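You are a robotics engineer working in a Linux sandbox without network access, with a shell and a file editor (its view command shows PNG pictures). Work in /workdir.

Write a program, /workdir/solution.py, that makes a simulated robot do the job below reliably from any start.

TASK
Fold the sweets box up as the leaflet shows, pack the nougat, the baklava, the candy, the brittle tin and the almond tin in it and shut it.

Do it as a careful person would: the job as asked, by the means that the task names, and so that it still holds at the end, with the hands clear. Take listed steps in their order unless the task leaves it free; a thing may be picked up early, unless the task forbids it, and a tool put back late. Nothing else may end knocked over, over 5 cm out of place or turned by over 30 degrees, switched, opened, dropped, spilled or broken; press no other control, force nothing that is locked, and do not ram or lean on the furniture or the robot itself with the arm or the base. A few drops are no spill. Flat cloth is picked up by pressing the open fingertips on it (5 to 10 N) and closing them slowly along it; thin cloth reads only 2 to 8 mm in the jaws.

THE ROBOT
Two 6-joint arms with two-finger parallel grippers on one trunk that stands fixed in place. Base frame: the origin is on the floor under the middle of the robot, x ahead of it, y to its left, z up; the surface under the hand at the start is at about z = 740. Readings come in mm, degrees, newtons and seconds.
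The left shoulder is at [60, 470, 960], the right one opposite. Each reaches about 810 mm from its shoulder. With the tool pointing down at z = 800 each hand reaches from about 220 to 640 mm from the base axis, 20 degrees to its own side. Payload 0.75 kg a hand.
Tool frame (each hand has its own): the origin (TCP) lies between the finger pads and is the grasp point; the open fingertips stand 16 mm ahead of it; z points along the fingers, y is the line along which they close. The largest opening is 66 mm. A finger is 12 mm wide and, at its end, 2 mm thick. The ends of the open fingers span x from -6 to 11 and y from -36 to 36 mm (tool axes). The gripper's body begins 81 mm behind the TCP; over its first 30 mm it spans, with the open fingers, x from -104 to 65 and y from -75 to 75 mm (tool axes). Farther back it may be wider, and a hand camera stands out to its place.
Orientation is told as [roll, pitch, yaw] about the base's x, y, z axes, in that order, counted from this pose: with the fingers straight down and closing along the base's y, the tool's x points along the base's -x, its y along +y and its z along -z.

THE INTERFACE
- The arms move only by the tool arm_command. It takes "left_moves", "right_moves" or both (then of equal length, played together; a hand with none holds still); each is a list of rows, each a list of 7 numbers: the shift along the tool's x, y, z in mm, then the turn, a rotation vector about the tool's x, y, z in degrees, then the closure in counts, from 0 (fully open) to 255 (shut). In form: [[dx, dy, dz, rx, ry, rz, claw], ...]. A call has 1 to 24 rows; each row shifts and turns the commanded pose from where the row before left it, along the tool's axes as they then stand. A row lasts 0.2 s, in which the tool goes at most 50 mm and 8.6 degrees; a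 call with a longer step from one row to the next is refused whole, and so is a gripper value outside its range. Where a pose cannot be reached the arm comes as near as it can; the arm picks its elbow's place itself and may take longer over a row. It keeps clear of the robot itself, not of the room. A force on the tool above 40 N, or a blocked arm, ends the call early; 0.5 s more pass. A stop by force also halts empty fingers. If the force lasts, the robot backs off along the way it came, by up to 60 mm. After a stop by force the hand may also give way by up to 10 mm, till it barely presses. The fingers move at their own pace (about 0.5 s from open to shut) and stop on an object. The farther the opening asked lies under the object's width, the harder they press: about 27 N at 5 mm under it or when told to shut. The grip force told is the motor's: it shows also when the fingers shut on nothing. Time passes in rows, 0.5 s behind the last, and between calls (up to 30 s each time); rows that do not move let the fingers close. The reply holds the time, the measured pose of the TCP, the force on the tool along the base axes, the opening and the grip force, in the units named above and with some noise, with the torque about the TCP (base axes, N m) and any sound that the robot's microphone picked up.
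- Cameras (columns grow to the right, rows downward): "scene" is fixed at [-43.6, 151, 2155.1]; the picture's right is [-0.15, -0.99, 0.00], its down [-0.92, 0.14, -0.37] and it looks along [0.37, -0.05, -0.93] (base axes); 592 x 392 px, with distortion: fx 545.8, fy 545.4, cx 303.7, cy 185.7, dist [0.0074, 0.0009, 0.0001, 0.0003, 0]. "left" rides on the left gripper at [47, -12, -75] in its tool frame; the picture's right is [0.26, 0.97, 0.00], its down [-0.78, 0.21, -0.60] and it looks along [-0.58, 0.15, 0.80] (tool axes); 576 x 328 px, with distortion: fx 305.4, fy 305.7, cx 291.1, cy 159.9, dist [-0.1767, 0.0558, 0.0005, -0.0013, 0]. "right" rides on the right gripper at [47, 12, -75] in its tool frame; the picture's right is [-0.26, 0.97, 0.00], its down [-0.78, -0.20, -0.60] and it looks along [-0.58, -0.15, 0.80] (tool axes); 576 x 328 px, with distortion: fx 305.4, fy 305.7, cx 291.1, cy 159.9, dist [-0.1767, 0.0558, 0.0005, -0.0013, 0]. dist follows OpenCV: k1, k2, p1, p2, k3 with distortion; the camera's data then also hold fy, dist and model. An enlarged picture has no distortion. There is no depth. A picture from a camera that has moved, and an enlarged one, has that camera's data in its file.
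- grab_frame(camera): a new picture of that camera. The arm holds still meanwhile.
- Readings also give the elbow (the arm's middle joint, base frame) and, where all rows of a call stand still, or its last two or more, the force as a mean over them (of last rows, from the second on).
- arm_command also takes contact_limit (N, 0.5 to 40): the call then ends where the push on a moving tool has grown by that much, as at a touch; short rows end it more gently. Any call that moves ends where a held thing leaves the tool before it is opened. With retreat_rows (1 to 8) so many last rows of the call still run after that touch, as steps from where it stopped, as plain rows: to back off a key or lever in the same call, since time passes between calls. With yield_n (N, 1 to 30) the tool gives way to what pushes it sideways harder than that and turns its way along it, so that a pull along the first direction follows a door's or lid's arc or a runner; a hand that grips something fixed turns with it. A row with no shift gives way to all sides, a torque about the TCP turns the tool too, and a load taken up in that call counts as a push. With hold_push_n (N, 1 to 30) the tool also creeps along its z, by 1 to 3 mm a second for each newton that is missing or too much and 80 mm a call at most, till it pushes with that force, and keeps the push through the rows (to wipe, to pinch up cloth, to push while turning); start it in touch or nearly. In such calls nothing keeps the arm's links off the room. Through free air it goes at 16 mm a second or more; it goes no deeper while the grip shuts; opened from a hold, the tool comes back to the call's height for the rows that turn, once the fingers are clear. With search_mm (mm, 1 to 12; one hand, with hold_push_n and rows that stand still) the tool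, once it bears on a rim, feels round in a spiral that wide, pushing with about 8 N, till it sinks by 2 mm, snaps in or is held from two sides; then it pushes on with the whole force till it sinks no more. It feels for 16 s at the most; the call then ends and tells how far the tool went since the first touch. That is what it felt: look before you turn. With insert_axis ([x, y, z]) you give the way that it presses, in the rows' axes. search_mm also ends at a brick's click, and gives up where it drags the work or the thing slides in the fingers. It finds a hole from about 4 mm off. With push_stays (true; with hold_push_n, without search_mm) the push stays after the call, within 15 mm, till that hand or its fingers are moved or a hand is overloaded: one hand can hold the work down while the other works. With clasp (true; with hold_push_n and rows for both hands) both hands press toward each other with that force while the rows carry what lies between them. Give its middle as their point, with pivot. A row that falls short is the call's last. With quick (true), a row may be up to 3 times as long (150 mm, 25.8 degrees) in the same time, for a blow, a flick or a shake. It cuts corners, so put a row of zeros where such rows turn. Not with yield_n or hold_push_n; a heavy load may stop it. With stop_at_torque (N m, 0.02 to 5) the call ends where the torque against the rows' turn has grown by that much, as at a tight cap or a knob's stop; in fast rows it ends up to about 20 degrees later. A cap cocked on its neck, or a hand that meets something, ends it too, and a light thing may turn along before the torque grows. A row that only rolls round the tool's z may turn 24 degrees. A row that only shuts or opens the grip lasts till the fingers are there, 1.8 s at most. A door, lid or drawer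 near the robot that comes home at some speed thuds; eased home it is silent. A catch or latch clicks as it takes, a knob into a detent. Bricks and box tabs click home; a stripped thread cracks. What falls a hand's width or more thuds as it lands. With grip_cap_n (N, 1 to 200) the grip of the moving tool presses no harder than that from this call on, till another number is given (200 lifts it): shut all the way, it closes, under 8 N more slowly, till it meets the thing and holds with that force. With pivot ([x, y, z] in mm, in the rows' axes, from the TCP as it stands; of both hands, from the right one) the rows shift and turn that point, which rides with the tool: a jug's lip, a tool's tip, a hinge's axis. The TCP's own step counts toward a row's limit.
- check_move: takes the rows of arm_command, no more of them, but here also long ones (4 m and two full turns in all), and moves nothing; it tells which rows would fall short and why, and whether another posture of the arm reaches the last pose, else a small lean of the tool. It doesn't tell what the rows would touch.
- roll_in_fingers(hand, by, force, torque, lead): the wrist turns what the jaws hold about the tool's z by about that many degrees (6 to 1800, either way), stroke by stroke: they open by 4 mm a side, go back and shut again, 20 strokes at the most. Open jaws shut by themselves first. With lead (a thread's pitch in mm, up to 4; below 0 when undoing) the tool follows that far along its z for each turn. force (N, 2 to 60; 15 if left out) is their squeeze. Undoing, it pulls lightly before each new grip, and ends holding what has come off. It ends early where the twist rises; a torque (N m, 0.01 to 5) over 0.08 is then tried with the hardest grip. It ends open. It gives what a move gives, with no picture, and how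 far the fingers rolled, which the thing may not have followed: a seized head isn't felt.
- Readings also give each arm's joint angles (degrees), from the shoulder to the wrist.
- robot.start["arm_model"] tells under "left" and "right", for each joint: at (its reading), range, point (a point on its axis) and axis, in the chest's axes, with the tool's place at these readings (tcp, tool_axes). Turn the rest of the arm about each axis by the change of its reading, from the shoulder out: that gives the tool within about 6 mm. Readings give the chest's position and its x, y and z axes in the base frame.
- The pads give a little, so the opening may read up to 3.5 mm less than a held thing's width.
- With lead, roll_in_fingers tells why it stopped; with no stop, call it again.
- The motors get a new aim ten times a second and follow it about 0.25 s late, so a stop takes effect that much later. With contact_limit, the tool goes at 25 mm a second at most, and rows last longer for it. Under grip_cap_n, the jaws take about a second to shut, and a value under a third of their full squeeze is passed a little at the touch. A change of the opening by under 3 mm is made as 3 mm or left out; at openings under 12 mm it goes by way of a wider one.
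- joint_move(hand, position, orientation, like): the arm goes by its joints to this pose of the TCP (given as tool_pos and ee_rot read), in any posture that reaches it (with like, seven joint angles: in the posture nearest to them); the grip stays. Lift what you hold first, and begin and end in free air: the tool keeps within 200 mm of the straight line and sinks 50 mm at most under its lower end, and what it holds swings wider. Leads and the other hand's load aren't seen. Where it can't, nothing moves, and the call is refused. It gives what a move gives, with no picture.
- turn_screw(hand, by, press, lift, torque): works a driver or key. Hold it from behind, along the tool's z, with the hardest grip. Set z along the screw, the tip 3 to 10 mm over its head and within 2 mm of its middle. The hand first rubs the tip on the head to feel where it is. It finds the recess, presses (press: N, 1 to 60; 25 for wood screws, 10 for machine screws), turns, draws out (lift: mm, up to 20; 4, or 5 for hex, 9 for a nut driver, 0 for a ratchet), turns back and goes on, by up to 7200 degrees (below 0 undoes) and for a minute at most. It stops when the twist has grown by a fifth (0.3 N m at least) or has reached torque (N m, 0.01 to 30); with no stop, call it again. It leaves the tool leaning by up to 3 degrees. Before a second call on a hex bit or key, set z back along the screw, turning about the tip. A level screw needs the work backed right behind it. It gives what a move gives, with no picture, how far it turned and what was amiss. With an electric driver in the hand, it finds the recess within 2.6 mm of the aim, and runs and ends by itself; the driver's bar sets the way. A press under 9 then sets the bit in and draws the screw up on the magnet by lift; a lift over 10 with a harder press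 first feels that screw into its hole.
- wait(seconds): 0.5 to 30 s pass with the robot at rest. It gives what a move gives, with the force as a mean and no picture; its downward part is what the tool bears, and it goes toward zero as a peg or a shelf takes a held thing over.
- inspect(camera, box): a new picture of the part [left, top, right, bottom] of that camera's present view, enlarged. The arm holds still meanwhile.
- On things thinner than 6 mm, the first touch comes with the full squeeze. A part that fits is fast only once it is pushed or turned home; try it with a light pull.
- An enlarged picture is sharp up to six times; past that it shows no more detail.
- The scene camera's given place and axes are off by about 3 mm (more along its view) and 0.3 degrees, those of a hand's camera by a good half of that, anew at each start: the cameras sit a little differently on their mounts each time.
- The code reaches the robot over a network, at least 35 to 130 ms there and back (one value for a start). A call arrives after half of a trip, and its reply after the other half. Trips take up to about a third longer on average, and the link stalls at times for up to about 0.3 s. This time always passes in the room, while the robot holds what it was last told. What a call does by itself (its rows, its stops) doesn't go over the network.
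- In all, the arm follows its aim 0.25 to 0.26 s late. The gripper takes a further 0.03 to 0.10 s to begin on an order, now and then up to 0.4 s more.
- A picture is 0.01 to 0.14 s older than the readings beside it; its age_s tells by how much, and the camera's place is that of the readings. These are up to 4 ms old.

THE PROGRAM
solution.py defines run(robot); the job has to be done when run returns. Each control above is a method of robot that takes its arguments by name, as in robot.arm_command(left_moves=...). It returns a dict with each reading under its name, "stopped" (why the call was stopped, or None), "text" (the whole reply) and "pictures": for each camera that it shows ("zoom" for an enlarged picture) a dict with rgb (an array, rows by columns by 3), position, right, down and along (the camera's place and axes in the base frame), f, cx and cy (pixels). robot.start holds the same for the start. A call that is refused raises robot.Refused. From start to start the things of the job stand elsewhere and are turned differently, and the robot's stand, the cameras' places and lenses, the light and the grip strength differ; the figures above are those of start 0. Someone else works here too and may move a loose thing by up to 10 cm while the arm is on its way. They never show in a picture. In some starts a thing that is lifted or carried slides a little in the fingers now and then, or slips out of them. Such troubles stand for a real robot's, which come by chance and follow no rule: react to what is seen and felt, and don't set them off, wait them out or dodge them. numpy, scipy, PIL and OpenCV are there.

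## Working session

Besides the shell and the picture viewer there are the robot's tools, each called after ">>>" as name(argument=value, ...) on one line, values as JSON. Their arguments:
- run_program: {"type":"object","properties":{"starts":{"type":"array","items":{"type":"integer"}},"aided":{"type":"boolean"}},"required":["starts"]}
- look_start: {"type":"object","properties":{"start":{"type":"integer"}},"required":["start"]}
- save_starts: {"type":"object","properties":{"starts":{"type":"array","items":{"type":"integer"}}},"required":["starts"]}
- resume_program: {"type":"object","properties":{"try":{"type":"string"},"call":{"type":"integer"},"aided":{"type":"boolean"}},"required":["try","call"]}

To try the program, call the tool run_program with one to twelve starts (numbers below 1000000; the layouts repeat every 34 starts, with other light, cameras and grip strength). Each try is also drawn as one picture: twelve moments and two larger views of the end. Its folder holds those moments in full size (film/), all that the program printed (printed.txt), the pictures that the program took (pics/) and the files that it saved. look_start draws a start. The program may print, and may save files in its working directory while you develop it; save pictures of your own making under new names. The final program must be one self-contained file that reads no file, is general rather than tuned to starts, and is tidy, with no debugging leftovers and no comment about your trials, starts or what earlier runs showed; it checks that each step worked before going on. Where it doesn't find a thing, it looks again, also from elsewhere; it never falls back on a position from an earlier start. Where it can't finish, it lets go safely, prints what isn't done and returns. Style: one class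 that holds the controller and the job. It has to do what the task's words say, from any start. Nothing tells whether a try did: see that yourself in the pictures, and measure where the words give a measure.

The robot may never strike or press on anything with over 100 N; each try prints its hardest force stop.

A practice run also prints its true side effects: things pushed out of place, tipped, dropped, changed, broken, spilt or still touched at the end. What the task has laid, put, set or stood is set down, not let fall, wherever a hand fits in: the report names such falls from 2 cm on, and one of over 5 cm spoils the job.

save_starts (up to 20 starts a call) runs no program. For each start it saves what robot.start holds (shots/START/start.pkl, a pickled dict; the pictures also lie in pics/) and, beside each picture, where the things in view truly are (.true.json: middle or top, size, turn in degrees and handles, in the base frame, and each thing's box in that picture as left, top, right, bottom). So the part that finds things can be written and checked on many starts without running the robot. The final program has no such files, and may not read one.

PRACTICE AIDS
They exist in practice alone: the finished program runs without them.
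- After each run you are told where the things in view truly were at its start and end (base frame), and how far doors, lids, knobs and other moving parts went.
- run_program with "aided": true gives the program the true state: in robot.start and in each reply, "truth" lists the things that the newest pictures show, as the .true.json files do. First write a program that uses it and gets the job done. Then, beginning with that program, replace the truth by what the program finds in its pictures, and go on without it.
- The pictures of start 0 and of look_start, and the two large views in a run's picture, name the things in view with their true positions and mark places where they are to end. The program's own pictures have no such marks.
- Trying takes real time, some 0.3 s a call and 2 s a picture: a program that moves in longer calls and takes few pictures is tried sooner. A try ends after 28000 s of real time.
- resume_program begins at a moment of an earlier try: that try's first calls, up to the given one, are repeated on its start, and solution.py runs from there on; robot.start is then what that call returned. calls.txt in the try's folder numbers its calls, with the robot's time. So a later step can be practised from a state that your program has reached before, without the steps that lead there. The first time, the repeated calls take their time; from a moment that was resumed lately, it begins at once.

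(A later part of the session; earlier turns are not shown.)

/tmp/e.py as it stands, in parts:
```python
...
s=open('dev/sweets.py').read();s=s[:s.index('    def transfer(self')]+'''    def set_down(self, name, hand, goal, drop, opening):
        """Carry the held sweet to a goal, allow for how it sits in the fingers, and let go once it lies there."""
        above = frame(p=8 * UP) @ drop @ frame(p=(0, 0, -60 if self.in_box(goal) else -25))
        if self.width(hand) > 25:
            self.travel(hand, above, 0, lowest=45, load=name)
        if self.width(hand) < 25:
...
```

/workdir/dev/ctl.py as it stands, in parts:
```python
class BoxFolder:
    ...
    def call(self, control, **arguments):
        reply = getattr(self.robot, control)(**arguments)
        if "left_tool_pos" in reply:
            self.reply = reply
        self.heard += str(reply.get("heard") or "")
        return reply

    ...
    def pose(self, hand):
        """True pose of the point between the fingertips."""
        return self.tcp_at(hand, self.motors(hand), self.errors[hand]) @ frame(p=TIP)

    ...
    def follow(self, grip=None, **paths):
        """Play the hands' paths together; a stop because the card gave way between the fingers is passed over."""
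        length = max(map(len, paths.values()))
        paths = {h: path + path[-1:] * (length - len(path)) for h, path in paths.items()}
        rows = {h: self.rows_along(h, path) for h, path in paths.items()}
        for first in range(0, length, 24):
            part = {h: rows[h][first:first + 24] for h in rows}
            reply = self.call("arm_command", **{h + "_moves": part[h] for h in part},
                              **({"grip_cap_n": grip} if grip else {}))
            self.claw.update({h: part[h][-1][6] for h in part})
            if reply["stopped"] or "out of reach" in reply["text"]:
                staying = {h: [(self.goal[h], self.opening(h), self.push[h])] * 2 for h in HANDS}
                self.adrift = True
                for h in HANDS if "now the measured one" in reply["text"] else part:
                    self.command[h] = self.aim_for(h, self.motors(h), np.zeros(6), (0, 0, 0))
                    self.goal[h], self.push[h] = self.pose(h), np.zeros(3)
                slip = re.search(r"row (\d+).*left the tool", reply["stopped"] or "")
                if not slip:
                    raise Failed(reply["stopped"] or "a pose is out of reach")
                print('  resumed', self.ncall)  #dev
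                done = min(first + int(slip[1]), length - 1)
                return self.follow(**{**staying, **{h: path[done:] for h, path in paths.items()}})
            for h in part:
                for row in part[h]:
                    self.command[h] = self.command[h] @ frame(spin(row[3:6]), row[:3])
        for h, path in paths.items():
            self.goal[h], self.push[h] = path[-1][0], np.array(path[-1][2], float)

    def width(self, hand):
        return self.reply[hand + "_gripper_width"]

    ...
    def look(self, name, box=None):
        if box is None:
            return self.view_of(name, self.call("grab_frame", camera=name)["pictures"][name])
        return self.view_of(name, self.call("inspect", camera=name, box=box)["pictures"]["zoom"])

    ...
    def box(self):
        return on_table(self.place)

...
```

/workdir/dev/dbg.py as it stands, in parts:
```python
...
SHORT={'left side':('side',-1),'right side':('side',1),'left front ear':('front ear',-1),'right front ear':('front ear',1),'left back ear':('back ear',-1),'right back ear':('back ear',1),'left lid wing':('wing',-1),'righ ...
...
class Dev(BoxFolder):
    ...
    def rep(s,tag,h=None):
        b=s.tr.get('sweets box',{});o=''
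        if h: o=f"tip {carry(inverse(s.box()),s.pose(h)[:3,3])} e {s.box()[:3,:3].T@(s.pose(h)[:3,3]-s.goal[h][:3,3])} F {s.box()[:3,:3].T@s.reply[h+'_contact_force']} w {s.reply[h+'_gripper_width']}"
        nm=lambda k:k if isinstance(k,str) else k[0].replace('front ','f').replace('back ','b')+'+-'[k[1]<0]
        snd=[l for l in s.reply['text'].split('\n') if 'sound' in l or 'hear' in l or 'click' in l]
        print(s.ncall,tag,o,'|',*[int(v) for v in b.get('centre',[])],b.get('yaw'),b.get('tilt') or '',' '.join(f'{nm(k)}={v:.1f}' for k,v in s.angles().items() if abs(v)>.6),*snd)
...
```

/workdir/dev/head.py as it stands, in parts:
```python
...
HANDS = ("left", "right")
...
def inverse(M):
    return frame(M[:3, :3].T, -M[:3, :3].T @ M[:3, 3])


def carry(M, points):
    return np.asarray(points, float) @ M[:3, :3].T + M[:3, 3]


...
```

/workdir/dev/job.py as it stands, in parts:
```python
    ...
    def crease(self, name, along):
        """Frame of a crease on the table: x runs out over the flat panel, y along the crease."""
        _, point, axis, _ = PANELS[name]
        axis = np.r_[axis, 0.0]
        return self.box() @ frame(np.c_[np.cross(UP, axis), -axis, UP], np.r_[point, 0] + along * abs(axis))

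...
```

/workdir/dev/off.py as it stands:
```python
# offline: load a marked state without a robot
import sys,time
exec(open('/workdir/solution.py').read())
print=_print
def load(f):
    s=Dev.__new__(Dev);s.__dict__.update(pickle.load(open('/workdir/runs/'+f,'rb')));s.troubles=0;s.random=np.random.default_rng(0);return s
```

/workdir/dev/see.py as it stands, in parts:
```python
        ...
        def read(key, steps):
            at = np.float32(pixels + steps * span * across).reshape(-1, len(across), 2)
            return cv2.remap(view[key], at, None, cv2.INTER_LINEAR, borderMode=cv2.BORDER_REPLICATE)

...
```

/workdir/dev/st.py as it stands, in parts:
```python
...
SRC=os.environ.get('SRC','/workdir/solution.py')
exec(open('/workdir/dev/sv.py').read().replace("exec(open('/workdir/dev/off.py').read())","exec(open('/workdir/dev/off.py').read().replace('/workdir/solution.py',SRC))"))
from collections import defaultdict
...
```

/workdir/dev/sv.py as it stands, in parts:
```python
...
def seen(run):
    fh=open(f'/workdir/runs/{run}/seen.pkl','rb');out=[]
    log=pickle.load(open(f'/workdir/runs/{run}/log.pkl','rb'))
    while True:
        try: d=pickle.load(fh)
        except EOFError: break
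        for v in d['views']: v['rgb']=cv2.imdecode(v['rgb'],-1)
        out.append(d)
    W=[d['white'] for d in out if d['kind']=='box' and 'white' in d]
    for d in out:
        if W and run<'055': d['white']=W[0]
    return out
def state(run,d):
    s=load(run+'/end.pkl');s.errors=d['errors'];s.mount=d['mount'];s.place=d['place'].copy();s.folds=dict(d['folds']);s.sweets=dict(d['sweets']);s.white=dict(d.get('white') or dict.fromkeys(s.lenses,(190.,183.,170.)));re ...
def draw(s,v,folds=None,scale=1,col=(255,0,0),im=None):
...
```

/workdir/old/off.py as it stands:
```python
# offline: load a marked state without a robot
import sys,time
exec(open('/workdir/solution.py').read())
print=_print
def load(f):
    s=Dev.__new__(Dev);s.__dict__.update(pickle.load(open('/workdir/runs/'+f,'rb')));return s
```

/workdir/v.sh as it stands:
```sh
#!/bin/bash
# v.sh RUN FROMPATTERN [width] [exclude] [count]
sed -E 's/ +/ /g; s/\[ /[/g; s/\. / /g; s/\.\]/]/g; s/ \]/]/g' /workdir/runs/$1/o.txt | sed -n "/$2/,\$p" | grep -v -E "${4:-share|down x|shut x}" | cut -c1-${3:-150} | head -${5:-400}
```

View /workdir/runs/056_start18/film.png

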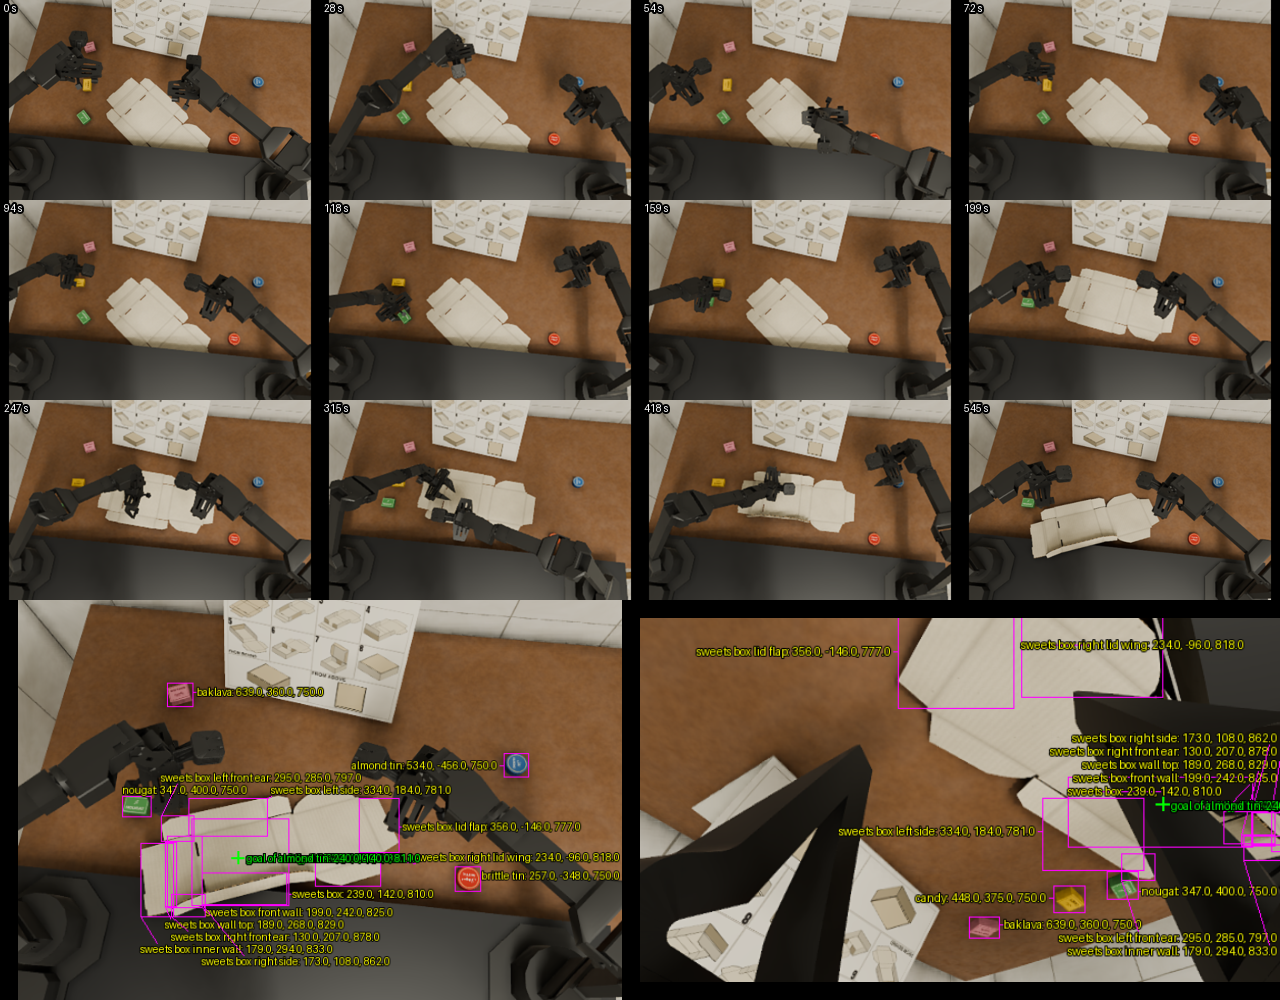

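```bash
cd /workdir; cat > dev/tc.py <<'E'
# tc.py RUN FROM TO : the calls with hand poses (box frame), forces and the truth
exec(open('/workdir/dev/off.py').read())
run,a,b=sys.argv[1],int(sys.argv[2]),int(sys.argv[3]);s=load(run+'/end.pkl');L=pickle.load(open(f'/workdir/runs/{run}/log.pkl','rb'));off=s.ncall-len(L)
nm=lambda k:k if isinstance(k,str) else k[0].replace('front ','f').replace('back ','b')+'+-'[k[1]<0]
f=lambda v:' '.join('%.0f'%x for x in v)
for i in range(a,b+1):
    c,k,r,goal,place,folds=L[i-1-off]
    if 'left_tool_pos' not in r or c in('grab_frame','inspect'): continue
    s.reply=r;s.place=place;o=f"{i} {c[:4]}"
    for h in HANDS:
        if h+'_moves' in k or c!='arm_command' or len(sys.argv)>4:
            M=inverse(s.box())@s.pose(h);o+=f" {h[0].upper()}{len(k.get(h+'_moves',[]))} [{f(M[:3,3])}] z[{f(10*M[:3,2])}] F[{f(s.box()[:3,:3].T@r[h+'_contact_force'])}] w{r[h+'_gripper_width']:.0f}"
    T={t['name']:t for t in r.get('truth') or []};B=T.get('sweets box')
    if B: o+=f" | {f(B['centre'])} {B['yaw']:.0f} t{B.get('tilt')}"
    o+=' '+' '.join(f"{nm(SHORT[n[11:]])}={t['now']:.0f}" for n,t in T.items() if 'now' in t and abs(t['now']-folds[SHORT[n[11:]]])>4)
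    o+=' '+' '.join(f"{n[:4]}[{f(t['centre'])} y{t['yaw']:.0f} t{t['tilt']}]" for n,t in T.items() if n in os.environ.get('N',''))
    print(o,(r['stopped'] or '')[:60],r.get('heard') or '')
E
python3 dev/tc.py 056_start18 266 280; python3 dev/tc.py 056_start18 157 164;  python3 dev/tc.py 056_start18 246 251; ./v.sh 056_start18 . 175 'share' 70 | head -28 | cut -c1-150
```

```text
266 arm_ L3 [-109 -26 2] z[0 2 -10] F[-2 3 21] w58 | 402 73 741 179 t0    
267 arm_ L5 [-105 -27 2] z[0 2 -10] F[-4 -0 17] w53 | 400 74 742 179 t0    
268 arm_ L9 [-97 -27 19] z[-6 2 -8] F[-4 0 21] w46 | 396 73 741 -180 t0 side-=43   
269 wait L0 [-96 -27 20] z[-6 2 -8] F[-6 1 20] w46 R0 [-50 352 230] z[2 -3 -9] F[1 0 -1] w66 | 395 73 741 180 t0 side-=43   
270 arm_ L2 [-98 -26 21] z[-6 2 -8] F[3 -2 10] w42 | 396 73 741 179 t0 side-=42   
271 arm_ L3 [-106 -25 21] z[-5 2 -8] F[5 -3 14] w65 | 396 73 743 179 t1 side-=20   
272 arm_ L7 [-107 -26 64] z[-2 2 -10] F[-1 0 -2] w66 | 398 69 824 -177 t19 side-=16   
273 arm_ R7 [80 244 271] z[-0 -1 -10] F[-3 -2 1] w66 | 399 69 826 -177 t20 side-=16   
274 arm_ R2 [78 244 260] z[-0 -1 -10] F[0 -1 2] w66 | 399 69 827 -177 t20 side-=16   
275 arm_ L9 [84 -151 270] z[-0 1 -10] F[-3 2 1] w66 | 238 142 810 -156 t21 side-=17   thud
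276 arm_ L2 [86 -152 257] z[-0 1 -10] F[0 0 1] w66 | 238 142 810 -156 t21 side-=17   
279 arm_ L8 [-37 -266 228] z[1 3 -9] F[4 -0 -1] w66 R8 [-47 355 230] z[2 -3 -9] F[3 2 -0] w66 | 238 142 810 -156 t21 side-=17   
157 arm_ L1 [109 -0 7] z[-0 -0 -10] F[0 0 -1] w58 | 399 77 742 177 t0    
158 arm_ L3 [111 -1 2] z[-0 -0 -10] F[1 -4 12] w58 | 399 77 741 177 t0    
159 arm_ L3 [111 -1 2] z[-0 -0 -10] F[-2 2 20] w58 | 399 77 741 177 t0    
160 arm_ L5 [108 -1 1] z[-0 -0 -10] F[10 -5 25] w52 | 398 78 741 177 t0    
161 arm_ L9 [105 0 17] z[5 -0 -9] F[-1 2 0] w49 | 402 76 741 176 t0 side+=10  stopped in row 8 (left hand): the force on the tool passed i 
162 arm_ L3 [106 2 20] z[5 -0 -9] F[1 -0 6] w66 | 407 74 741 176 t0 side+=10   
163 arm_ L7 [87 -0 85] z[5 -0 -9] F[-0 -0 -2] w66 | 407 74 741 176 t0 side+=10   
164 arm_ R7 [68 246 272] z[-0 -1 -10] F[-2 -3 1] w66 | 407 74 741 176 t0 side+=10   
246 arm_ L5 [-107 -25 3] z[0 2 -10] F[-6 0 18] w52 | 406 75 741 176 t0    
247 arm_ L9 [-93 -26 15] z[-6 2 -8] F[-6 1 16] w37 | 399 76 742 176 t0    
248 arm_ L2 [-94 -26 15] z[-6 2 -8] F[2 -2 3] w39 | 400 76 742 176 t0    
249 arm_ L3 [-105 -25 21] z[-5 2 -8] F[5 -3 8] w65 | 399 76 742 177 t0    
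250 arm_ L6 [-109 -24 71] z[-2 2 -10] F[-1 0 -2] w66 | 402 73 741 179 t0    
251 arm_ R7 [68 248 272] z[-0 -1 -10] F[-1 -2 -0] w66 | 402 73 741 179 t0    
calibrated sllllllsrrrrrrs 1.15 [325.1 37.8 141.5]
table 205.0 620.0
found almond tin scene [536.1 -454.2 -8.8] 1.3
found brittle tin scene [258.1 -347 -15.4] 1.0
found candy left [442.6 333.2 8.1] 1.2
found baklava scene [639.9 359.7 94.7] 1.9
found nougat scene [289 318 44.2] 1.4
MARK step1 call 36 t 65.9 real 72
39 SWEET candy [443.2 333.3 8.4] 0.5 true [442.0, 332.0, 750.0, 8.0, 0]
transfer candy 20.2 [0 0 -1] [0 0 -1]
42 SWEET candy [443.4 333.7 9.2] 0.7 true [442.0, 332.0, 750.0, 8.0, 0]
46 grip 0.1 tip [92 -305 7.1] e [0.2 0.1 0.1] F [2 0.9 0.5] w 39.5 | 324 38 741 141.0 
51 SWEET candy 26.0 [447.7 375.7 86.7] 1.1 true [448.0, 376.0, 776.0, -90.0, 0]
54 set tip [112.4 -341.4 6.9] e [2.3 1.1 -0.1] F [0.8 -0.7 2.2] w 35.6 | 324 38 741 141.0 
65 SEE [324.3 37.8 141.4] err [0.7 0.3 0.1] 
68 SWEET nougat [289.8 317.9 45.5] 0.8 true [288.0, 317.0, 750.0, 46.0, 0]
transfer nougat 19.2 [-0.1 -0.1 -1] [0 0.2 -1]
71 SWEET nougat [290.2 319 46] 1.0 true [288.0, 317.0, 750.0, 46.0, 0]
77 grip 9.1 tip [197 -197.9 10.4] e [-5.2 -0.6 2.6] F [-0.7 0.4 0] w 39.5 | 324 38 741 141.0 
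 resumed 78
Trouble: the nougat slipped out
92 SEE [324.5 37.7 141.4] err [0.9 0.2 0.1] 
95 SWEET nougat [293 317.7 46.5] 0.8 true [291.0, 317.0, 750.0, 47.0, 0]
transfer nougat 18.5 [-0.1 -0.1 -1] [0 0.2 -1]
98 SWEET nougat [293.1 318.9 48] 1.1 true [291.0, 317.0, 750.0, 47.0, 0]
104 grip 8.6 tip [197.9 -199.9 9.5] e [-2.2 -0.9 1.7] F [0 0.3 -0.8] w 39.5 | 324 38 741 141.0 
109 SWEET nougat 26.0 [349.5 402.6 90] 1.0 true [348.0, 402.0, 774.0, -91.0, 1]
112 set tip [206.8 -297.2 6.7] e [1.9 0.9 -1.1] F [2.4 0.7 3] w 39.5 | 324 38 741 141.0 
```

```bash
cd /workdir; ls runs/056_start18/pics | wc -l; ls runs/056_start18/pics | tail -32 | tr '\n' ' '; ls runs/056_start18/film; python3 - <<'E'
exec(open('/workdir/dev/off.py').read())
L=pickle.load(open('/workdir/runs/056_start18/log.pkl','rb'))
for i in (270,271,272):
    r=L[i-1][2];print(i,r['text'][:300].replace('\n',' | '))
    print([(t['name'][11:],[int(x) for x in t['centre']],t.get('now')) for t in r['truth'] if 'sweets' in t['name']])
E
```

```text
148
294_zoom.json 294_zoom.png 295_zoom.json 295_zoom.png 297_zoom.json 297_zoom.png 298_zoom.json 298_zoom.png 317_zoom.json 317_zoom.png 318_zoom.json 318_zoom.png 320_zoom.json 320_zoom.png 321_zoom.json 321_zoom.png 327_zoom.json 327_zoom.png 328_zoom.json 328_zoom.png 330_zoom.json 330_zoom.png 331_zoom.json 331_zoom.png 337_zoom.json 337_zoom.png 338_zoom.json 338_zoom.png 340_zoom.json 340_zoom.png 341_zoom.json 341_zoom.png 00_0s.png
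01_28s.png
02_54s.png
03_72s.png
04_94s.png
05_118s.png
06_159s.png
07_199s.png
08_247s.png
09_315s.png
10_418s.png
11_545s.png
270 clock: 419.4 | left_tool_pos: [492.8, 106.0, 774.2] | left_ee_rot: [38.9, -7.3, -97.0] | left_contact_force: [-3.1, 2.3, 10.3] | left_torque: [0.12, 0.34, 0.06] | left_gripper_width: 41.6 | left_finger_force: 9.1 | left_joint angles: [46.7, 41.8, 0.0, 94.2, -66.3, 20.9, 11.0] | left_elbow: [228.0, 291.9, 1144.1] | riTraceback (most recent call last):
  File "<stdin>", line 5, in <module>
KeyError: 'centre'
```

```bash
cd /workdir; python3 - <<'E'
exec(open('/workdir/dev/off.py').read())
s=load('056_start18/end.pkl');L=pickle.load(open('/workdir/runs/056_start18/log.pkl','rb'))
for i in (270,271,272,274):
    r=L[i-1][2];s.reply=r;s.place=L[i-1][4];B=inverse(s.box());M=B@s.pose('left');w=r['left_gripper_width']
    print(i,'tips',carry(M,[(0,w/2,0),(0,-w/2,0)]).ravel(),'x',M[:3,0])
    print([(t['name'][11:],np.int32(carry(B,t['pivot'])).tolist(),t.get('now')) for t in r['truth'] if 'pivot' in t])
print([k for k in r['truth'][-1]])
E
```

```text
270 tips [-114.4  -26.3   34.6  -82.2  -26.1    8.2] x [-0.1 -1.  -0.1]
[('left side', [-76, -1, 1], 42.5), ('left front ear', [-94, -81, 19], 0.4), ('front wall', [8, -84, 1], 1.0), ('left back ear', [-95, 79, 19], 0.6), ('wall top', [8, -134, 2], -0.0), ('back wall', [7, 83, 1], 0.0), ('inner wall', [8, -141, 2], -0.0), ('right side', [91, 0, 1], 85.0), ('right front ear', [95, -80, 27], -8.7)]
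271 tips [-133.1  -25.1   38.2  -78.3  -25.6    3.4] x [-0.1 -1.  -0.1]
[('left side', [-76, 0, 1], 20.0), ('left front ear', [-99, -81, 10], 0.4), ('left back ear', [-100, 80, 10], 0.6), ('front wall', [9, -84, 3], 0.8), ('wall top', [8, -134, 4], -0.0), ('back wall', [7, 83, 3], 0.4), ('inner wall', [8, -141, 4], -0.0), ('right side', [91, 0, 5], 85.0), ('right front ear', [94, -80, 31], -8.7)]
272 tips [-139.2  -26.2   70.2  -74.6  -25.7   57.7] x [-0.  -1.  -0.2]
[('left side', [-74, -1, 57], 16.0), ('left front ear', [-92, -83, 53], 1.4), ('left back ear', [-105, 77, 58], 0.6), ('front wall', [12, -80, 81], 1.0), ('wall top', [15, -129, 80], -0.0), ('lid flap', [-15, 295, 87], 0.4), ('back wall', [0, 87, 87], -1.6), ('inner wall', [15, -136, 80], -0.0), ('right side', [84, 9, 111], 85.0)]
274 tips [-139.4  -26.2   71.5  -74.8  -25.7   58.8] x [-0.  -1.  -0.2]
[('left side', [-74, -1, 58], 16.0), ('left front ear', [-92, -83, 54], 1.4), ('left back ear', [-106, 77, 59], 0.6), ('front wall', [11, -80, 84], 1.0), ('right lid wing', [64, 221, 117], 0.4), ('wall top', [14, -129, 83], -0.0), ('back wall', [-1, 87, 90], -1.6), ('inner wall', [14, -135, 83], -0.0), ('right back ear', [70, 87, 143], -8.7)]
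['name', 'centre', 'handles', 'moves', 'axis', 'pivot', 'now', 'shut_open']
```

```bash
cd /workdir; cat > dev/pin2.py <<'E'
# per pinch: where the inner fingertip truly is against the crease, the forces and the outcome
exec(open('/workdir/dev/off.py').read())
import glob,re
for d in sorted(glob.glob('/workdir/runs/%s*'%sys.argv[1])):
    run=d.split('/')[-1];s=load(run+'/end.pkl');L=pickle.load(open(d+'/log.pkl','rb'));off=s.ncall-len(L);T=open(d+'/o.txt').read().split('\n')
    for i,l in enumerate(T):
        m=re.match(r"pinch (.*) \('(\w+)', (\S+), (\S+), (\S+)\)",l)
        if not m or not re.match(r'\d+ down',T[i+1]): continue
        n,h,al,tilt,fg=m.groups();fg=int(fg);c0=int(T[i+1].split()[0]);key={'inner':'inner','flap':'flap'}.get(n) or (n.split()[1],1 if n[0]=='r' else -1);full='sweets box '+[k for k,v in SHORT.items() if v==key][0]
        o=f'{run[9:]:>2} {n:10} {h[0]} {tilt:>3}{fg:+d}';res=[x for x in T[i+1:i+9] if 'SEE' in x or 'Trouble' in x][0]
        for c in range(c0,c0+3):
            _,k,r,g,place,_=L[c-1-off];s.reply=r;s.place=place;t=[t for t in r['truth'] if t['name']==full]
            C=s.crease(key,0);p=carry(s.pose(h),(0,-fg*s.width(h)/2,0));F=C[:3,:3].T@r[h+'_contact_force']
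            o+=f" | x{(p-t[0]['pivot'])@C[:3,0] if t else np.nan:5.1f} F{F[0]:3.0f},{F[2]:3.0f} w{s.width(h):3.0f}"
        print(o,'a',t and t[0]['now'],'STOP' if 'Trouble' in res else '')
E
python3 dev/pin2.py 056
```

```text
 1 right side r  10-1 | x -5.6 F  0, 19 w 59 | x -2.5 F 11, 17 w 50 | x -3.2 F  3, 22 w 47 a 40.1 
 1 left side  r   0-1 | x -1.9 F -3, 23 w 59 | x -1.4 F  8, 25 w 54 | x  3.9 F  2, 16 w 37 a 7.7 
 1 left side  r   0-1 | x -2.4 F -2, 18 w 58 | x -2.0 F  5, 20 w 53 | x  2.9 F  5, 21 w 46 a 50.0 
 1 inner      r   0-1 | x -4.0 F -3, 19 w 57 | x -2.9 F  9, 24 w 51 | x -4.5 F  4, 19 w 50 a 38.6 
 1 right wing l   0+1 | x -5.1 F -1, 18 w 51 | x -5.1 F  9, 17 w 44 | x -0.4 F  8, 18 w 38 a 41.6 
 1 left wing  l   0-1 | x -1.9 F -0, 18 w 51 | x -2.1 F  9, 26 w 44 | x  1.8 F  8, 23 w 39 a 42.2 
 1 flap       l   0+1 | x -3.7 F -2, 18 w 50 | x -3.0 F 11, 28 w 44 | x -0.2 F  8, 18 w 39 a 42.5 
14 right side l   0+1 | x -1.5 F -3, 18 w 58 | x -0.6 F  7, 24 w 54 | x  4.8 F  5, 16 w 37 a 8.0 
14 right side l   0+1 | x -1.2 F -4, 18 w 58 | x -0.5 F  7, 22 w 53 | x  3.8 F  7, 23 w 46 a 49.3 
14 left side  l -10+1 | x -5.3 F  5, 20 w 59 | x -6.0 F 11, 18 w 51 | x -2.1 F  4, 17 w 36 a 3.8 
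14 left side  l -10+1 | x -6.5 F -1, 20 w 58 | x -6.2 F  6, 18 w 52 | x -2.4 F  4, 19 w 46 a 45.2 
14 inner      l   0+1 | x -6.7 F -1, 19 w 58 | x -5.9 F 10, 27 w 53 | x  1.2 F  7, 20 w 44 a 38.6 
14 right wing r   0+1 | x -2.1 F -1, 21 w 51 | x -2.4 F  9, 26 w 44 | x  2.2 F  9, 23 w 39 a 42.5 
14 left wing  r   0-1 | x -4.4 F  1, 19 w 51 | x -4.1 F 10, 15 w 44 | x -1.6 F  3, 15 w 29 a 4.8 
14 left wing  r   0-1 | x -3.8 F -0, 18 w 51 | x -1.4 F  7, 16 w 41 | x -1.4 F  6, 21 w 39 a 46.4 
14 flap       r   0-1 | x -2.3 F -1, 19 w 51 | x -2.0 F  8, 28 w 45 | x  2.1 F  8, 21 w 39 a 43.6 
15 right side l   0-1 | x -6.4 F -0, 18 w 59 | x -6.6 F  8, 29 w 52 | x -1.5 F  7, 20 w 46 a 41.7 
15 left side  l -10+1 | x -0.7 F  1, 18 w 59 | x -1.7 F 10, 15 w 54 | x  3.3 F  5, 14 w 37 a 4.6 
15 left side  l -10+1 | x -1.6 F -2, 19 w 59 | x  0.9 F  9, 16 w 51 | x  4.2 F  6, 16 w 46 a 45.8 
15 inner      l   0+1 | x -5.7 F -2, 19 w 58 | x -5.2 F 11, 26 w 51 | x -5.8 F  6, 20 w 50 a 37.9 
15 right wing r   0+1 | x -4.5 F -2, 20 w 51 | x -4.9 F  9, 26 w 45 | x -0.3 F  7, 20 w 38 a 42.8 
15 left wing  r   0-1 | x -1.6 F  2, 21 w 51 | x -1.9 F 10, 16 w 44 | x  0.7 F  5, 18 w 32 a 7.3 
15 left wing  r   0-1 | x -3.4 F -1, 18 w 50 | x  1.1 F  9, 15 w 41 | x  1.6 F  6, 18 w 38 a 49.9 
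15 flap       r   0-1 | x -0.8 F -1, 21 w 51 | x -0.2 F  8, 24 w 43 | x  2.5 F  6, 24 w 39 a 42.4 
18 right side l   0+1 | x -4.6 F -2, 20 w 58 | x -4.2 F 10, 25 w 52 | x  0.8 F -1,  0 w 49 a 9.6 STOP
18 right side l   0+1 | x -5.7 F -2, 19 w 58 | x -5.2 F  9, 26 w 51 | x -1.6 F  7, 23 w 46 a 51.4 
18 left side  l -10+1 | x -1.4 F  2, 20 w 59 | x -1.7 F  6, 18 w 52 | x  2.4 F  6, 16 w 37 a 1.9 Traceback (most recent call last):
  File "/workdir/dev/pin2.py", line 10, in <module>
    o=f'{run[9:]:>2} {n:10} {h[0]} {tilt:>3}{fg:+d}';res=[x for x in T[i+1:i+9] if 'SEE' in x or 'Trouble' in x][0]
                                                         ~~~~~~~~~~~~~~~~~~~~~~~~~~~~~~~~~~~~~~~~~~~~~~~~~~~~~~~^^^
IndexError: list index out of range
```

```bash
cd /workdir; sed -i 's/T\[i+1:i+9\]/T[i+1:i+19]/' dev/pin2.py; python3 dev/pin2.py 056 | tail -n +28; python3 dev/pin2.py 054 | grep -E "STOP| a [0-9]\.|a 1[0-9]\."
```

```text
18 left side  l -10+1 | x -2.6 F  2, 21 w 58 | x -1.4 F  4, 17 w 53 | x  2.7 F  4, 21 w 46 a 42.7 
19 right side l   0-1 | x -5.0 F -1, 22 w 59 | x -5.3 F  6, 23 w 53 | x -0.0 F  3, 17 w 35 a 13.4 
19 right side l   0-1 | x -4.4 F -0, 18 w 58 | x -4.6 F  6, 19 w 50 | x -1.1 F  7, 22 w 44 a 55.7 
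19 left side  l -10+1 | x -1.1 F  1, 19 w 59 | x -0.3 F  4, 16 w 51 | x  1.8 F  4, 17 w 46 a 39.8 
19 inner      l   0+1 | x -2.4 F -0, 23 w 58 | x -1.6 F  9, 27 w 50 | x  1.9 F  8, 23 w 45 a 40.3 
19 right wing r   0+1 | x -3.6 F -2, 18 w 50 | x -3.2 F  8, 24 w 44 | x -0.6 F  8, 23 w 39 a 42.8 
19 left wing  r   0-1 | x -1.4 F -2, 20 w 50 | x -1.3 F 10, 17 w 43 | x  1.4 F  7, 17 w 39 a 41.6 
19 flap       r   0-1 | x -4.4 F -1, 17 w 51 | x -4.3 F  9, 26 w 44 | x -0.8 F  8, 22 w 39 a 42.7 
 3 right side r  10-1 | x -5.6 F  0, 19 w 59 | x -4.2 F 10, 15 w 54 | x  2.2 F  7, 12 w 36 a 4.1 
 3 right side r  10-1 | x -4.9 F -3, 21 w 58 | x -4.8 F 11, 18 w 54 | x  2.5 F  7, 18 w 46 a 44.5 
 3 left side  r   0-1 | x -3.2 F  0, 20 w 59 | x -2.3 F  8, 24 w 52 | x  1.6 F  6, 22 w 46 a 41.6 
 3 inner      r   0-1 | x -7.0 F -3, 21 w 57 | x -6.1 F  8, 24 w 50 | x -3.2 F  6, 22 w 45 a 38.7 
 4 right side r  10-1 | x-10.0 F  4, 20 w 59 | x -8.3 F  9, 18 w 53 | x -3.5 F  7, 19 w 45 a 40.2 
 4 left side  r   0-1 | x  2.4 F -0, 21 w 59 | x  2.6 F  8, 25 w 52 | x  6.3 F  8, 22 w 46 a 41.8 
 4 inner      r   0-1 | x  0.2 F  0, 18 w 58 | x -0.1 F  8, 25 w 51 | x -0.3 F  7, 23 w 49 a 39.4 
 4 right wing l   0+1 | x -8.7 F  1, 19 w 50 | x -3.5 F 10, 17 w 40 | x -4.4 F  1, 23 w 39 a 41.7 
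 4 left wing  l   0-1 | x  0.6 F  0, 20 w 51 | x  0.8 F  9, 26 w 45 | x  5.4 F  7, 20 w 38 a 42.0 
 4 flap       l   0+1 | x -6.3 F -3, 19 w 50 | x -6.4 F  9, 24 w 46 | x -0.3 F  9, 24 w 38 a 42.5 
 5 right side r  10-1 | x -7.1 F  1, 18 w 59 | x -6.8 F  7, 16 w 53 | x -2.2 F  4, 18 w 46 a 40.1 
 5 left side  r   0-1 | x -1.2 F -2, 22 w 59 | x -1.3 F  7, 25 w 54 | x  6.0 F  4, 19 w 36 a 12.0 
 5 left side  r   0-1 | x -0.2 F -1, 19 w 58 | x -0.3 F  7, 24 w 51 | x  4.3 F  7, 23 w 45 a 54.2 
 5 inner      r   0-1 | x -3.4 F -1, 22 w 57 | x -3.4 F  7, 25 w 51 | x -3.9 F  7, 26 w 49 a 40.0 
 5 right wing l   0+1 | x -6.3 F  4, 18 w 51 | x -5.1 F 10, 15 w 42 | x -3.1 F  6, 16 w 38 a 41.3 
 5 left wing  l   0-1 | x -1.3 F  1, 19 w 51 | x -1.8 F  8, 23 w 48 | x  6.3 F  7, 21 w 38 a 42.0 
 5 flap       l   0+1 | x -4.6 F -2, 18 w 51 | x -4.1 F  8, 23 w 44 | x -0.2 F  8, 22 w 39 a 42.6 
 6 right side r  10-1 | x -2.3 F  5, 18 w 59 | x -2.4 F  9, 18 w 52 | x  1.3 F  8, 14 w 37 a 4.6 
 6 right side r  10-1 | x -0.8 F  1, 18 w 59 | x -0.8 F  9, 17 w 50 | x  1.0 F  6, 19 w 45 a 46.5 
 6 left side  r   0-1 | x -4.6 F  1, 20 w 59 | x -4.5 F 10, 27 w 54 | x  2.3 F  8, 21 w 46 a 40.4 
 6 inner      r   0-1 | x -3.2 F -2, 18 w 58 | x -2.9 F  7, 25 w 51 | x  1.5 F  7, 20 w 45 a 39.2 
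 6 right wing l   0+1 | x -1.9 F  1, 19 w 51 | x -2.2 F  8, 18 w 45 | x  3.2 F  2, 22 w 28 a 6.9 
 6 right wing l   0+1 | x -2.9 F -1, 20 w 51 | x  2.3 F  8, 17 w 40 | x  1.7 F  1, 30 w 38 a 50.0 
 6 left wing  l   0+1 | x -4.3 F -1, 20 w 51 | x -4.7 F  6, 28 w 44 | x  1.2 F -1, -0 w 40 a 10.3 STOP
 6 left wing  l   0+1 | x -3.7 F -2, 20 w 50 | x -3.5 F  9, 26 w 43 | x -1.3 F  7, 22 w 38 a 53.2 
 6 flap       l   0+1 | x -2.8 F -1, 22 w 51 | x -3.4 F 10, 30 w 46 | x  2.0 F  8, 19 w 39 a 43.7 
 0 right side r  10-1 | x -3.4 F -2, 18 w 58 | x -0.9 F  9, 15 w 51 | x  2.0 F  4, 14 w 38 a 9.1 
 0 left side  r   0-1 | x -4.3 F  0, 22 w 59 | x -4.0 F 12, 28 w 54 | x -4.8 F  0,  0 w 60 a 0.7 STOP
14 left side  l -10+1 | x -6.4 F  5, 20 w 59 | x -6.1 F  6, 18 w 52 | x -2.7 F  5, 16 w 36 a 9.0 
14 left wing  r   0-1 | x -7.8 F -0, 20 w 50 | x -7.6 F 10, 18 w 48 | x -0.0 F  6, 15 w 28 a 9.2 
14 left wing  r   0-1 | x -7.3 F -1, 20 w 50 | x -7.4 F 10, 17 w 46 | x -0.9 F  6, 19 w 38 a 50.9 STOP
18 left side  l -10+1 | x -4.1 F  3, 19 w 59 | x  0.7 F  8, 15 w 48 | x  1.8 F  4, 15 w 37 a 4.5 
18 right wing r   0+1 | x -3.9 F -1, 22 w 51 | x -4.6 F 10, 27 w 45 | x  0.4 F  7, 23 w 39 a 42.6 STOP
18 left wing  r   0-1 | x -1.3 F -1, 18 w 50 | x -0.9 F  9, 14 w 43 | x  2.3 F  4, 14 w 28 a 1.4 
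 7 right side r  10-1 | x -0.9 F  0, 19 w 59 | x -0.9 F  8, 17 w 52 | x  1.5 F  6, 15 w 36 a 6.9 
 7 left side  r   0-1 | x -6.1 F -1, 23 w 59 | x -6.6 F  3, 17 w 54 | x -0.4 F  6, 24 w 46 a 41.7 STOP
```

```bash
cd /workdir; ./v.sh 056_start3 'MARK ears' 165 'share' 30; echo; for k in 1 14 15 19 4 5 6; do echo -n "$k: "; grep -E "^[0-9]+ press " runs/056_start$k/o.txt | sed -E 's/ +/ /g; s/tip.*F/F/; s/\|.*//' | tr '\n' ';' | cut -c1-330; echo; done
```

```text
MARK ears call 367 t 589.9 real 621
plan front 16.4 [18 12] right [0 0.5 -0.8] [16.4 -1.3] [0.1 36.3 5.6] [0 -0.6 -0.8] 66.0
392 got 185 off 2.4 gain 0.68 tip [23 -69.3 40] e [-2 0.8 -1.9] F [-2.8 -2 5.8] w 58.5 | 399 -76 741 -2.0 rim=12.9 inner=81.4 front=87.5 fear+=89.1 fear-=89.0 side+=
399 squeezed [398.4 -68.3 -1.9] tip [25.2 -80.5 28.6] e [0.2 5.1 6.4] F [0 2 6.4] w 9.4 | 401 -73 742 -2.0 rim=56.1 inner=120.7 front=90.5 fear+=89.9 fear-=89.9 side
presser 12.3 [0.4 -0.4 -0.8]
Trouble: stopped in row 3 (left hand): the force on the tool passed its limit at 40 N (the readings are from after the stop); the commanded pose is now the measured 
421 SEE [397 -71.9 -2] err [-1.3 2.2 0.1] front=51(52) rim=17(35) inner=94(71) fear+=78(82) side-=85(85) fear-=78(84)
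plan front 16.3 [18 14] right [0 0.6 -0.8] [16.3 -1.3] [0.1 36.3 5.6] [0 -0.6 -0.8] 66.0
435 got 184 off 3.8 gain 0.92 tip [23.6 -84.1 38.9] e [-1.4 0.1 -3.5] F [-2.1 -1.7 6.6] w 46.3 | 398 -74 741 -2.0 rim=38.0 inner=77.7 front=69.3 fear+=101.7 fear-=95
442 squeezed [397.6 -56 -2] tip [25.1 -80.5 40.5] e [0.1 16.5 18.3] F [-2.6 3.8 18.3] w 37.7 | 399 -74 741 -2.0 inner=107.4 rim=9.1 front=88.9 fear+=109.9 fear-=89.5
presser 15.2 [0.5 -0.3 -0.8]
452 press w 36.5 tip [-66.7 -70.7 43.5] e [-0.3 5.1 -6.7] F [0.7 -0.7 20.4] w 0.0 | 399 -75 741 -2.0 inner=103.9 rim=22.0 front=90.8 fear+=103.6 fear-=95.5 side-=86.
454 press w 36.3 tip [-67.2 -69.7 40.7] e [-0.9 6.2 -9.6] F [0.1 -0.1 20.8] w 0.0 | 399 -75 741 -2.0 inner=105.5 rim=24.8 front=90.7 fear+=100.9 fear-=94.2 side-=86.
456 press w 36.1 tip [-67.7 -69.8 40.5] e [-1.4 6 -9.8] F [-0.6 -0 22.4] w 0.0 | 399 -76 741 -3.0 inner=110.2 rim=24.8 front=90.6 fear+=98.6 fear-=92.5 side-=85.8 si
461 squeezed [397 -71.7 -2] tip [25.5 -80.5 22.4] e [0.5 0.8 0.2] F [-2.2 -1 -1] w 13.3 | 399 -78 742 -2.0 inner=121.6 front=90.4 rim=48.5 fear+=89.9 fear-=89.9 side
presser 12.6 [0.4 -0.4 -0.8]
Trouble: stopped in row 3 (left hand): the force on the tool passed its limit at 40 N (the readings are from after the stop); the commanded pose is now the measured 
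481 SEE [394.6 -71.1 -2.1] err [-1.4 2 0] front=53(52) rim=14(31) inner=92(73) fear+=78(83) fear-=79(84)
plan front 16.0 [18 12.2] right [0 0.6 -0.8] [16 -1.3] [0.1 36.3 5.6] [0 -0.6 -0.8] 66.0
498 got 184 off 3.6 gain 0.96 tip [24.3 -81.4 39.6] e [-0.7 0.5 -3.5] F [-2 -2.9 5.3] w 47.2 | 396 -74 741 -2.0 rim=34.2 inner=79.7 front=68.3 fear+=101.2 fear-=94.3
505 squeezed [395.2 -54.8 -2.1] tip [26 -80.5 41.9] e [1 16.8 19.6] F [-3.7 1.5 20.1] w 38.6 | 397 -74 741 -2.0 inner=105.9 rim=7.2 front=89.8 fear+=114.5 fear-=89.6
presser 12.8 [0.5 -0.3 -0.8]
515 press w 38.9 tip [-66.1 -73.9 48.7] e [-0.4 1.8 -2.6] F [1.2 0.4 21.6] w 0.0 | 397 -74 741 -2.0 inner=99.0 rim=19.1 front=90.8 fear+=109.7 fear-=98.2 side-=86.1 
517 press w 38.6 tip [-66 -72.8 46.9] e [-0.3 2.9 -4.4] F [-0.6 0.5 21.1] w 0.0 | 397 -74 741 -2.0 inner=98.3 rim=22.2 front=90.8 fear+=107.6 fear-=97.5 side-=86.3 s
519 press w 38.4 tip [-66.4 -72.2 45] e [-0.7 3.4 -6.3] F [1.5 -1.4 22.6] w 0.0 | 397 -75 741 -2.0 inner=98.7 rim=25.1 front=90.9 fear+=105.3 fear-=97.0 side-=86.7 s
524 squeezed [394.6 -71.5 -2.1] tip [26.6 -80.5 22.3] e [1.6 0.1 0.1] F [-0.5 -0.8 0.6] w 14.7 | 398 -79 742 -2.0 inner=123.1 front=90.5 rim=43.9 fear+=89.9 fear-=89
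presser 13.4 [0.4 -0.4 -0.8]
534 press w 14.3 tip [-69 -69.5 42.2] e [-2 1.7 -3] F [3 -8.5 28.7] w 0.0 | 397 -78 742 -3.0 inner=122.7 front=90.4 rim=45.4 fear+=89.9 fear-=89.9 side-=87.6 side+=8
536 press w 14.1 tip [-69.1 -69.3 42] e [-2.1 1.9 -3.2] F [3.1 -8.3 27.5] w 0.0 | 397 -78 742 -3.0 1 inner=122.4 front=90.4 rim=45.8 fear+=89.9 fear-=89.9 side-=87.5
538 press w 14.3 tip [-69.2 -69 41.8] e [-2.3 2.3 -3.4] F [3.9 -7.3 29] w 0.0 | 397 -78 742 -3.0 1 inner=122.3 front=90.4 rim=45.9 fear+=89.9 fear-=89.9 side-=87.4 s

1: 386 press click, click w 9.2 F [-0.4 0.6 21.2] w 0.0 ;

14: 388 press click, click w 9.1 F [-1.1 -4.6 22.9] w 0.0 ;

15: 409 press w 8.5 F [-0. -3.4 23.2] w 0.0 ;411 press w 8.5 F [ 0.3 -0.8 24.2] w 0.0 ;413 press w 8.9 F [ 0.5 -0.7 24.4] w 0.0 ;427 press click, click w 8.9 F [-2. -2.8 31.3] w 0.0 ;

19: 407 press w 13.6 F [-1.3 -1.7 23.7] w 0.0 ;409 press w 13.3 F [-0.8 -1.8 23.8] w 0.0 ;411 press w 13.3 F [-1.1 0.2 24.5] w 0.0 ;426 press click, click w 9.4 F [-1.9 -3.8 28.3] w 0.0 ;

4: 396 press click, click w 9.3 F [ 0.6 -0.1 23.6] w 0.0 ;

5: 379 press w 8.5 F [ 1.7 -2.6 22.2] w 0.0 ;381 press w 8.5 F [ 1.1 -1.5 23.1] w 0.0 ;383 press w 8.6 F [ 0.5 -1.3 24.1] w 0.0 ;396 press click, click w 8.6 F [ 2.1 -7.4 31. ] w 0.0 ;

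6: 341 press click, click w 9.2 F [-0.7 0. 20.8] w 0.0 ;
```

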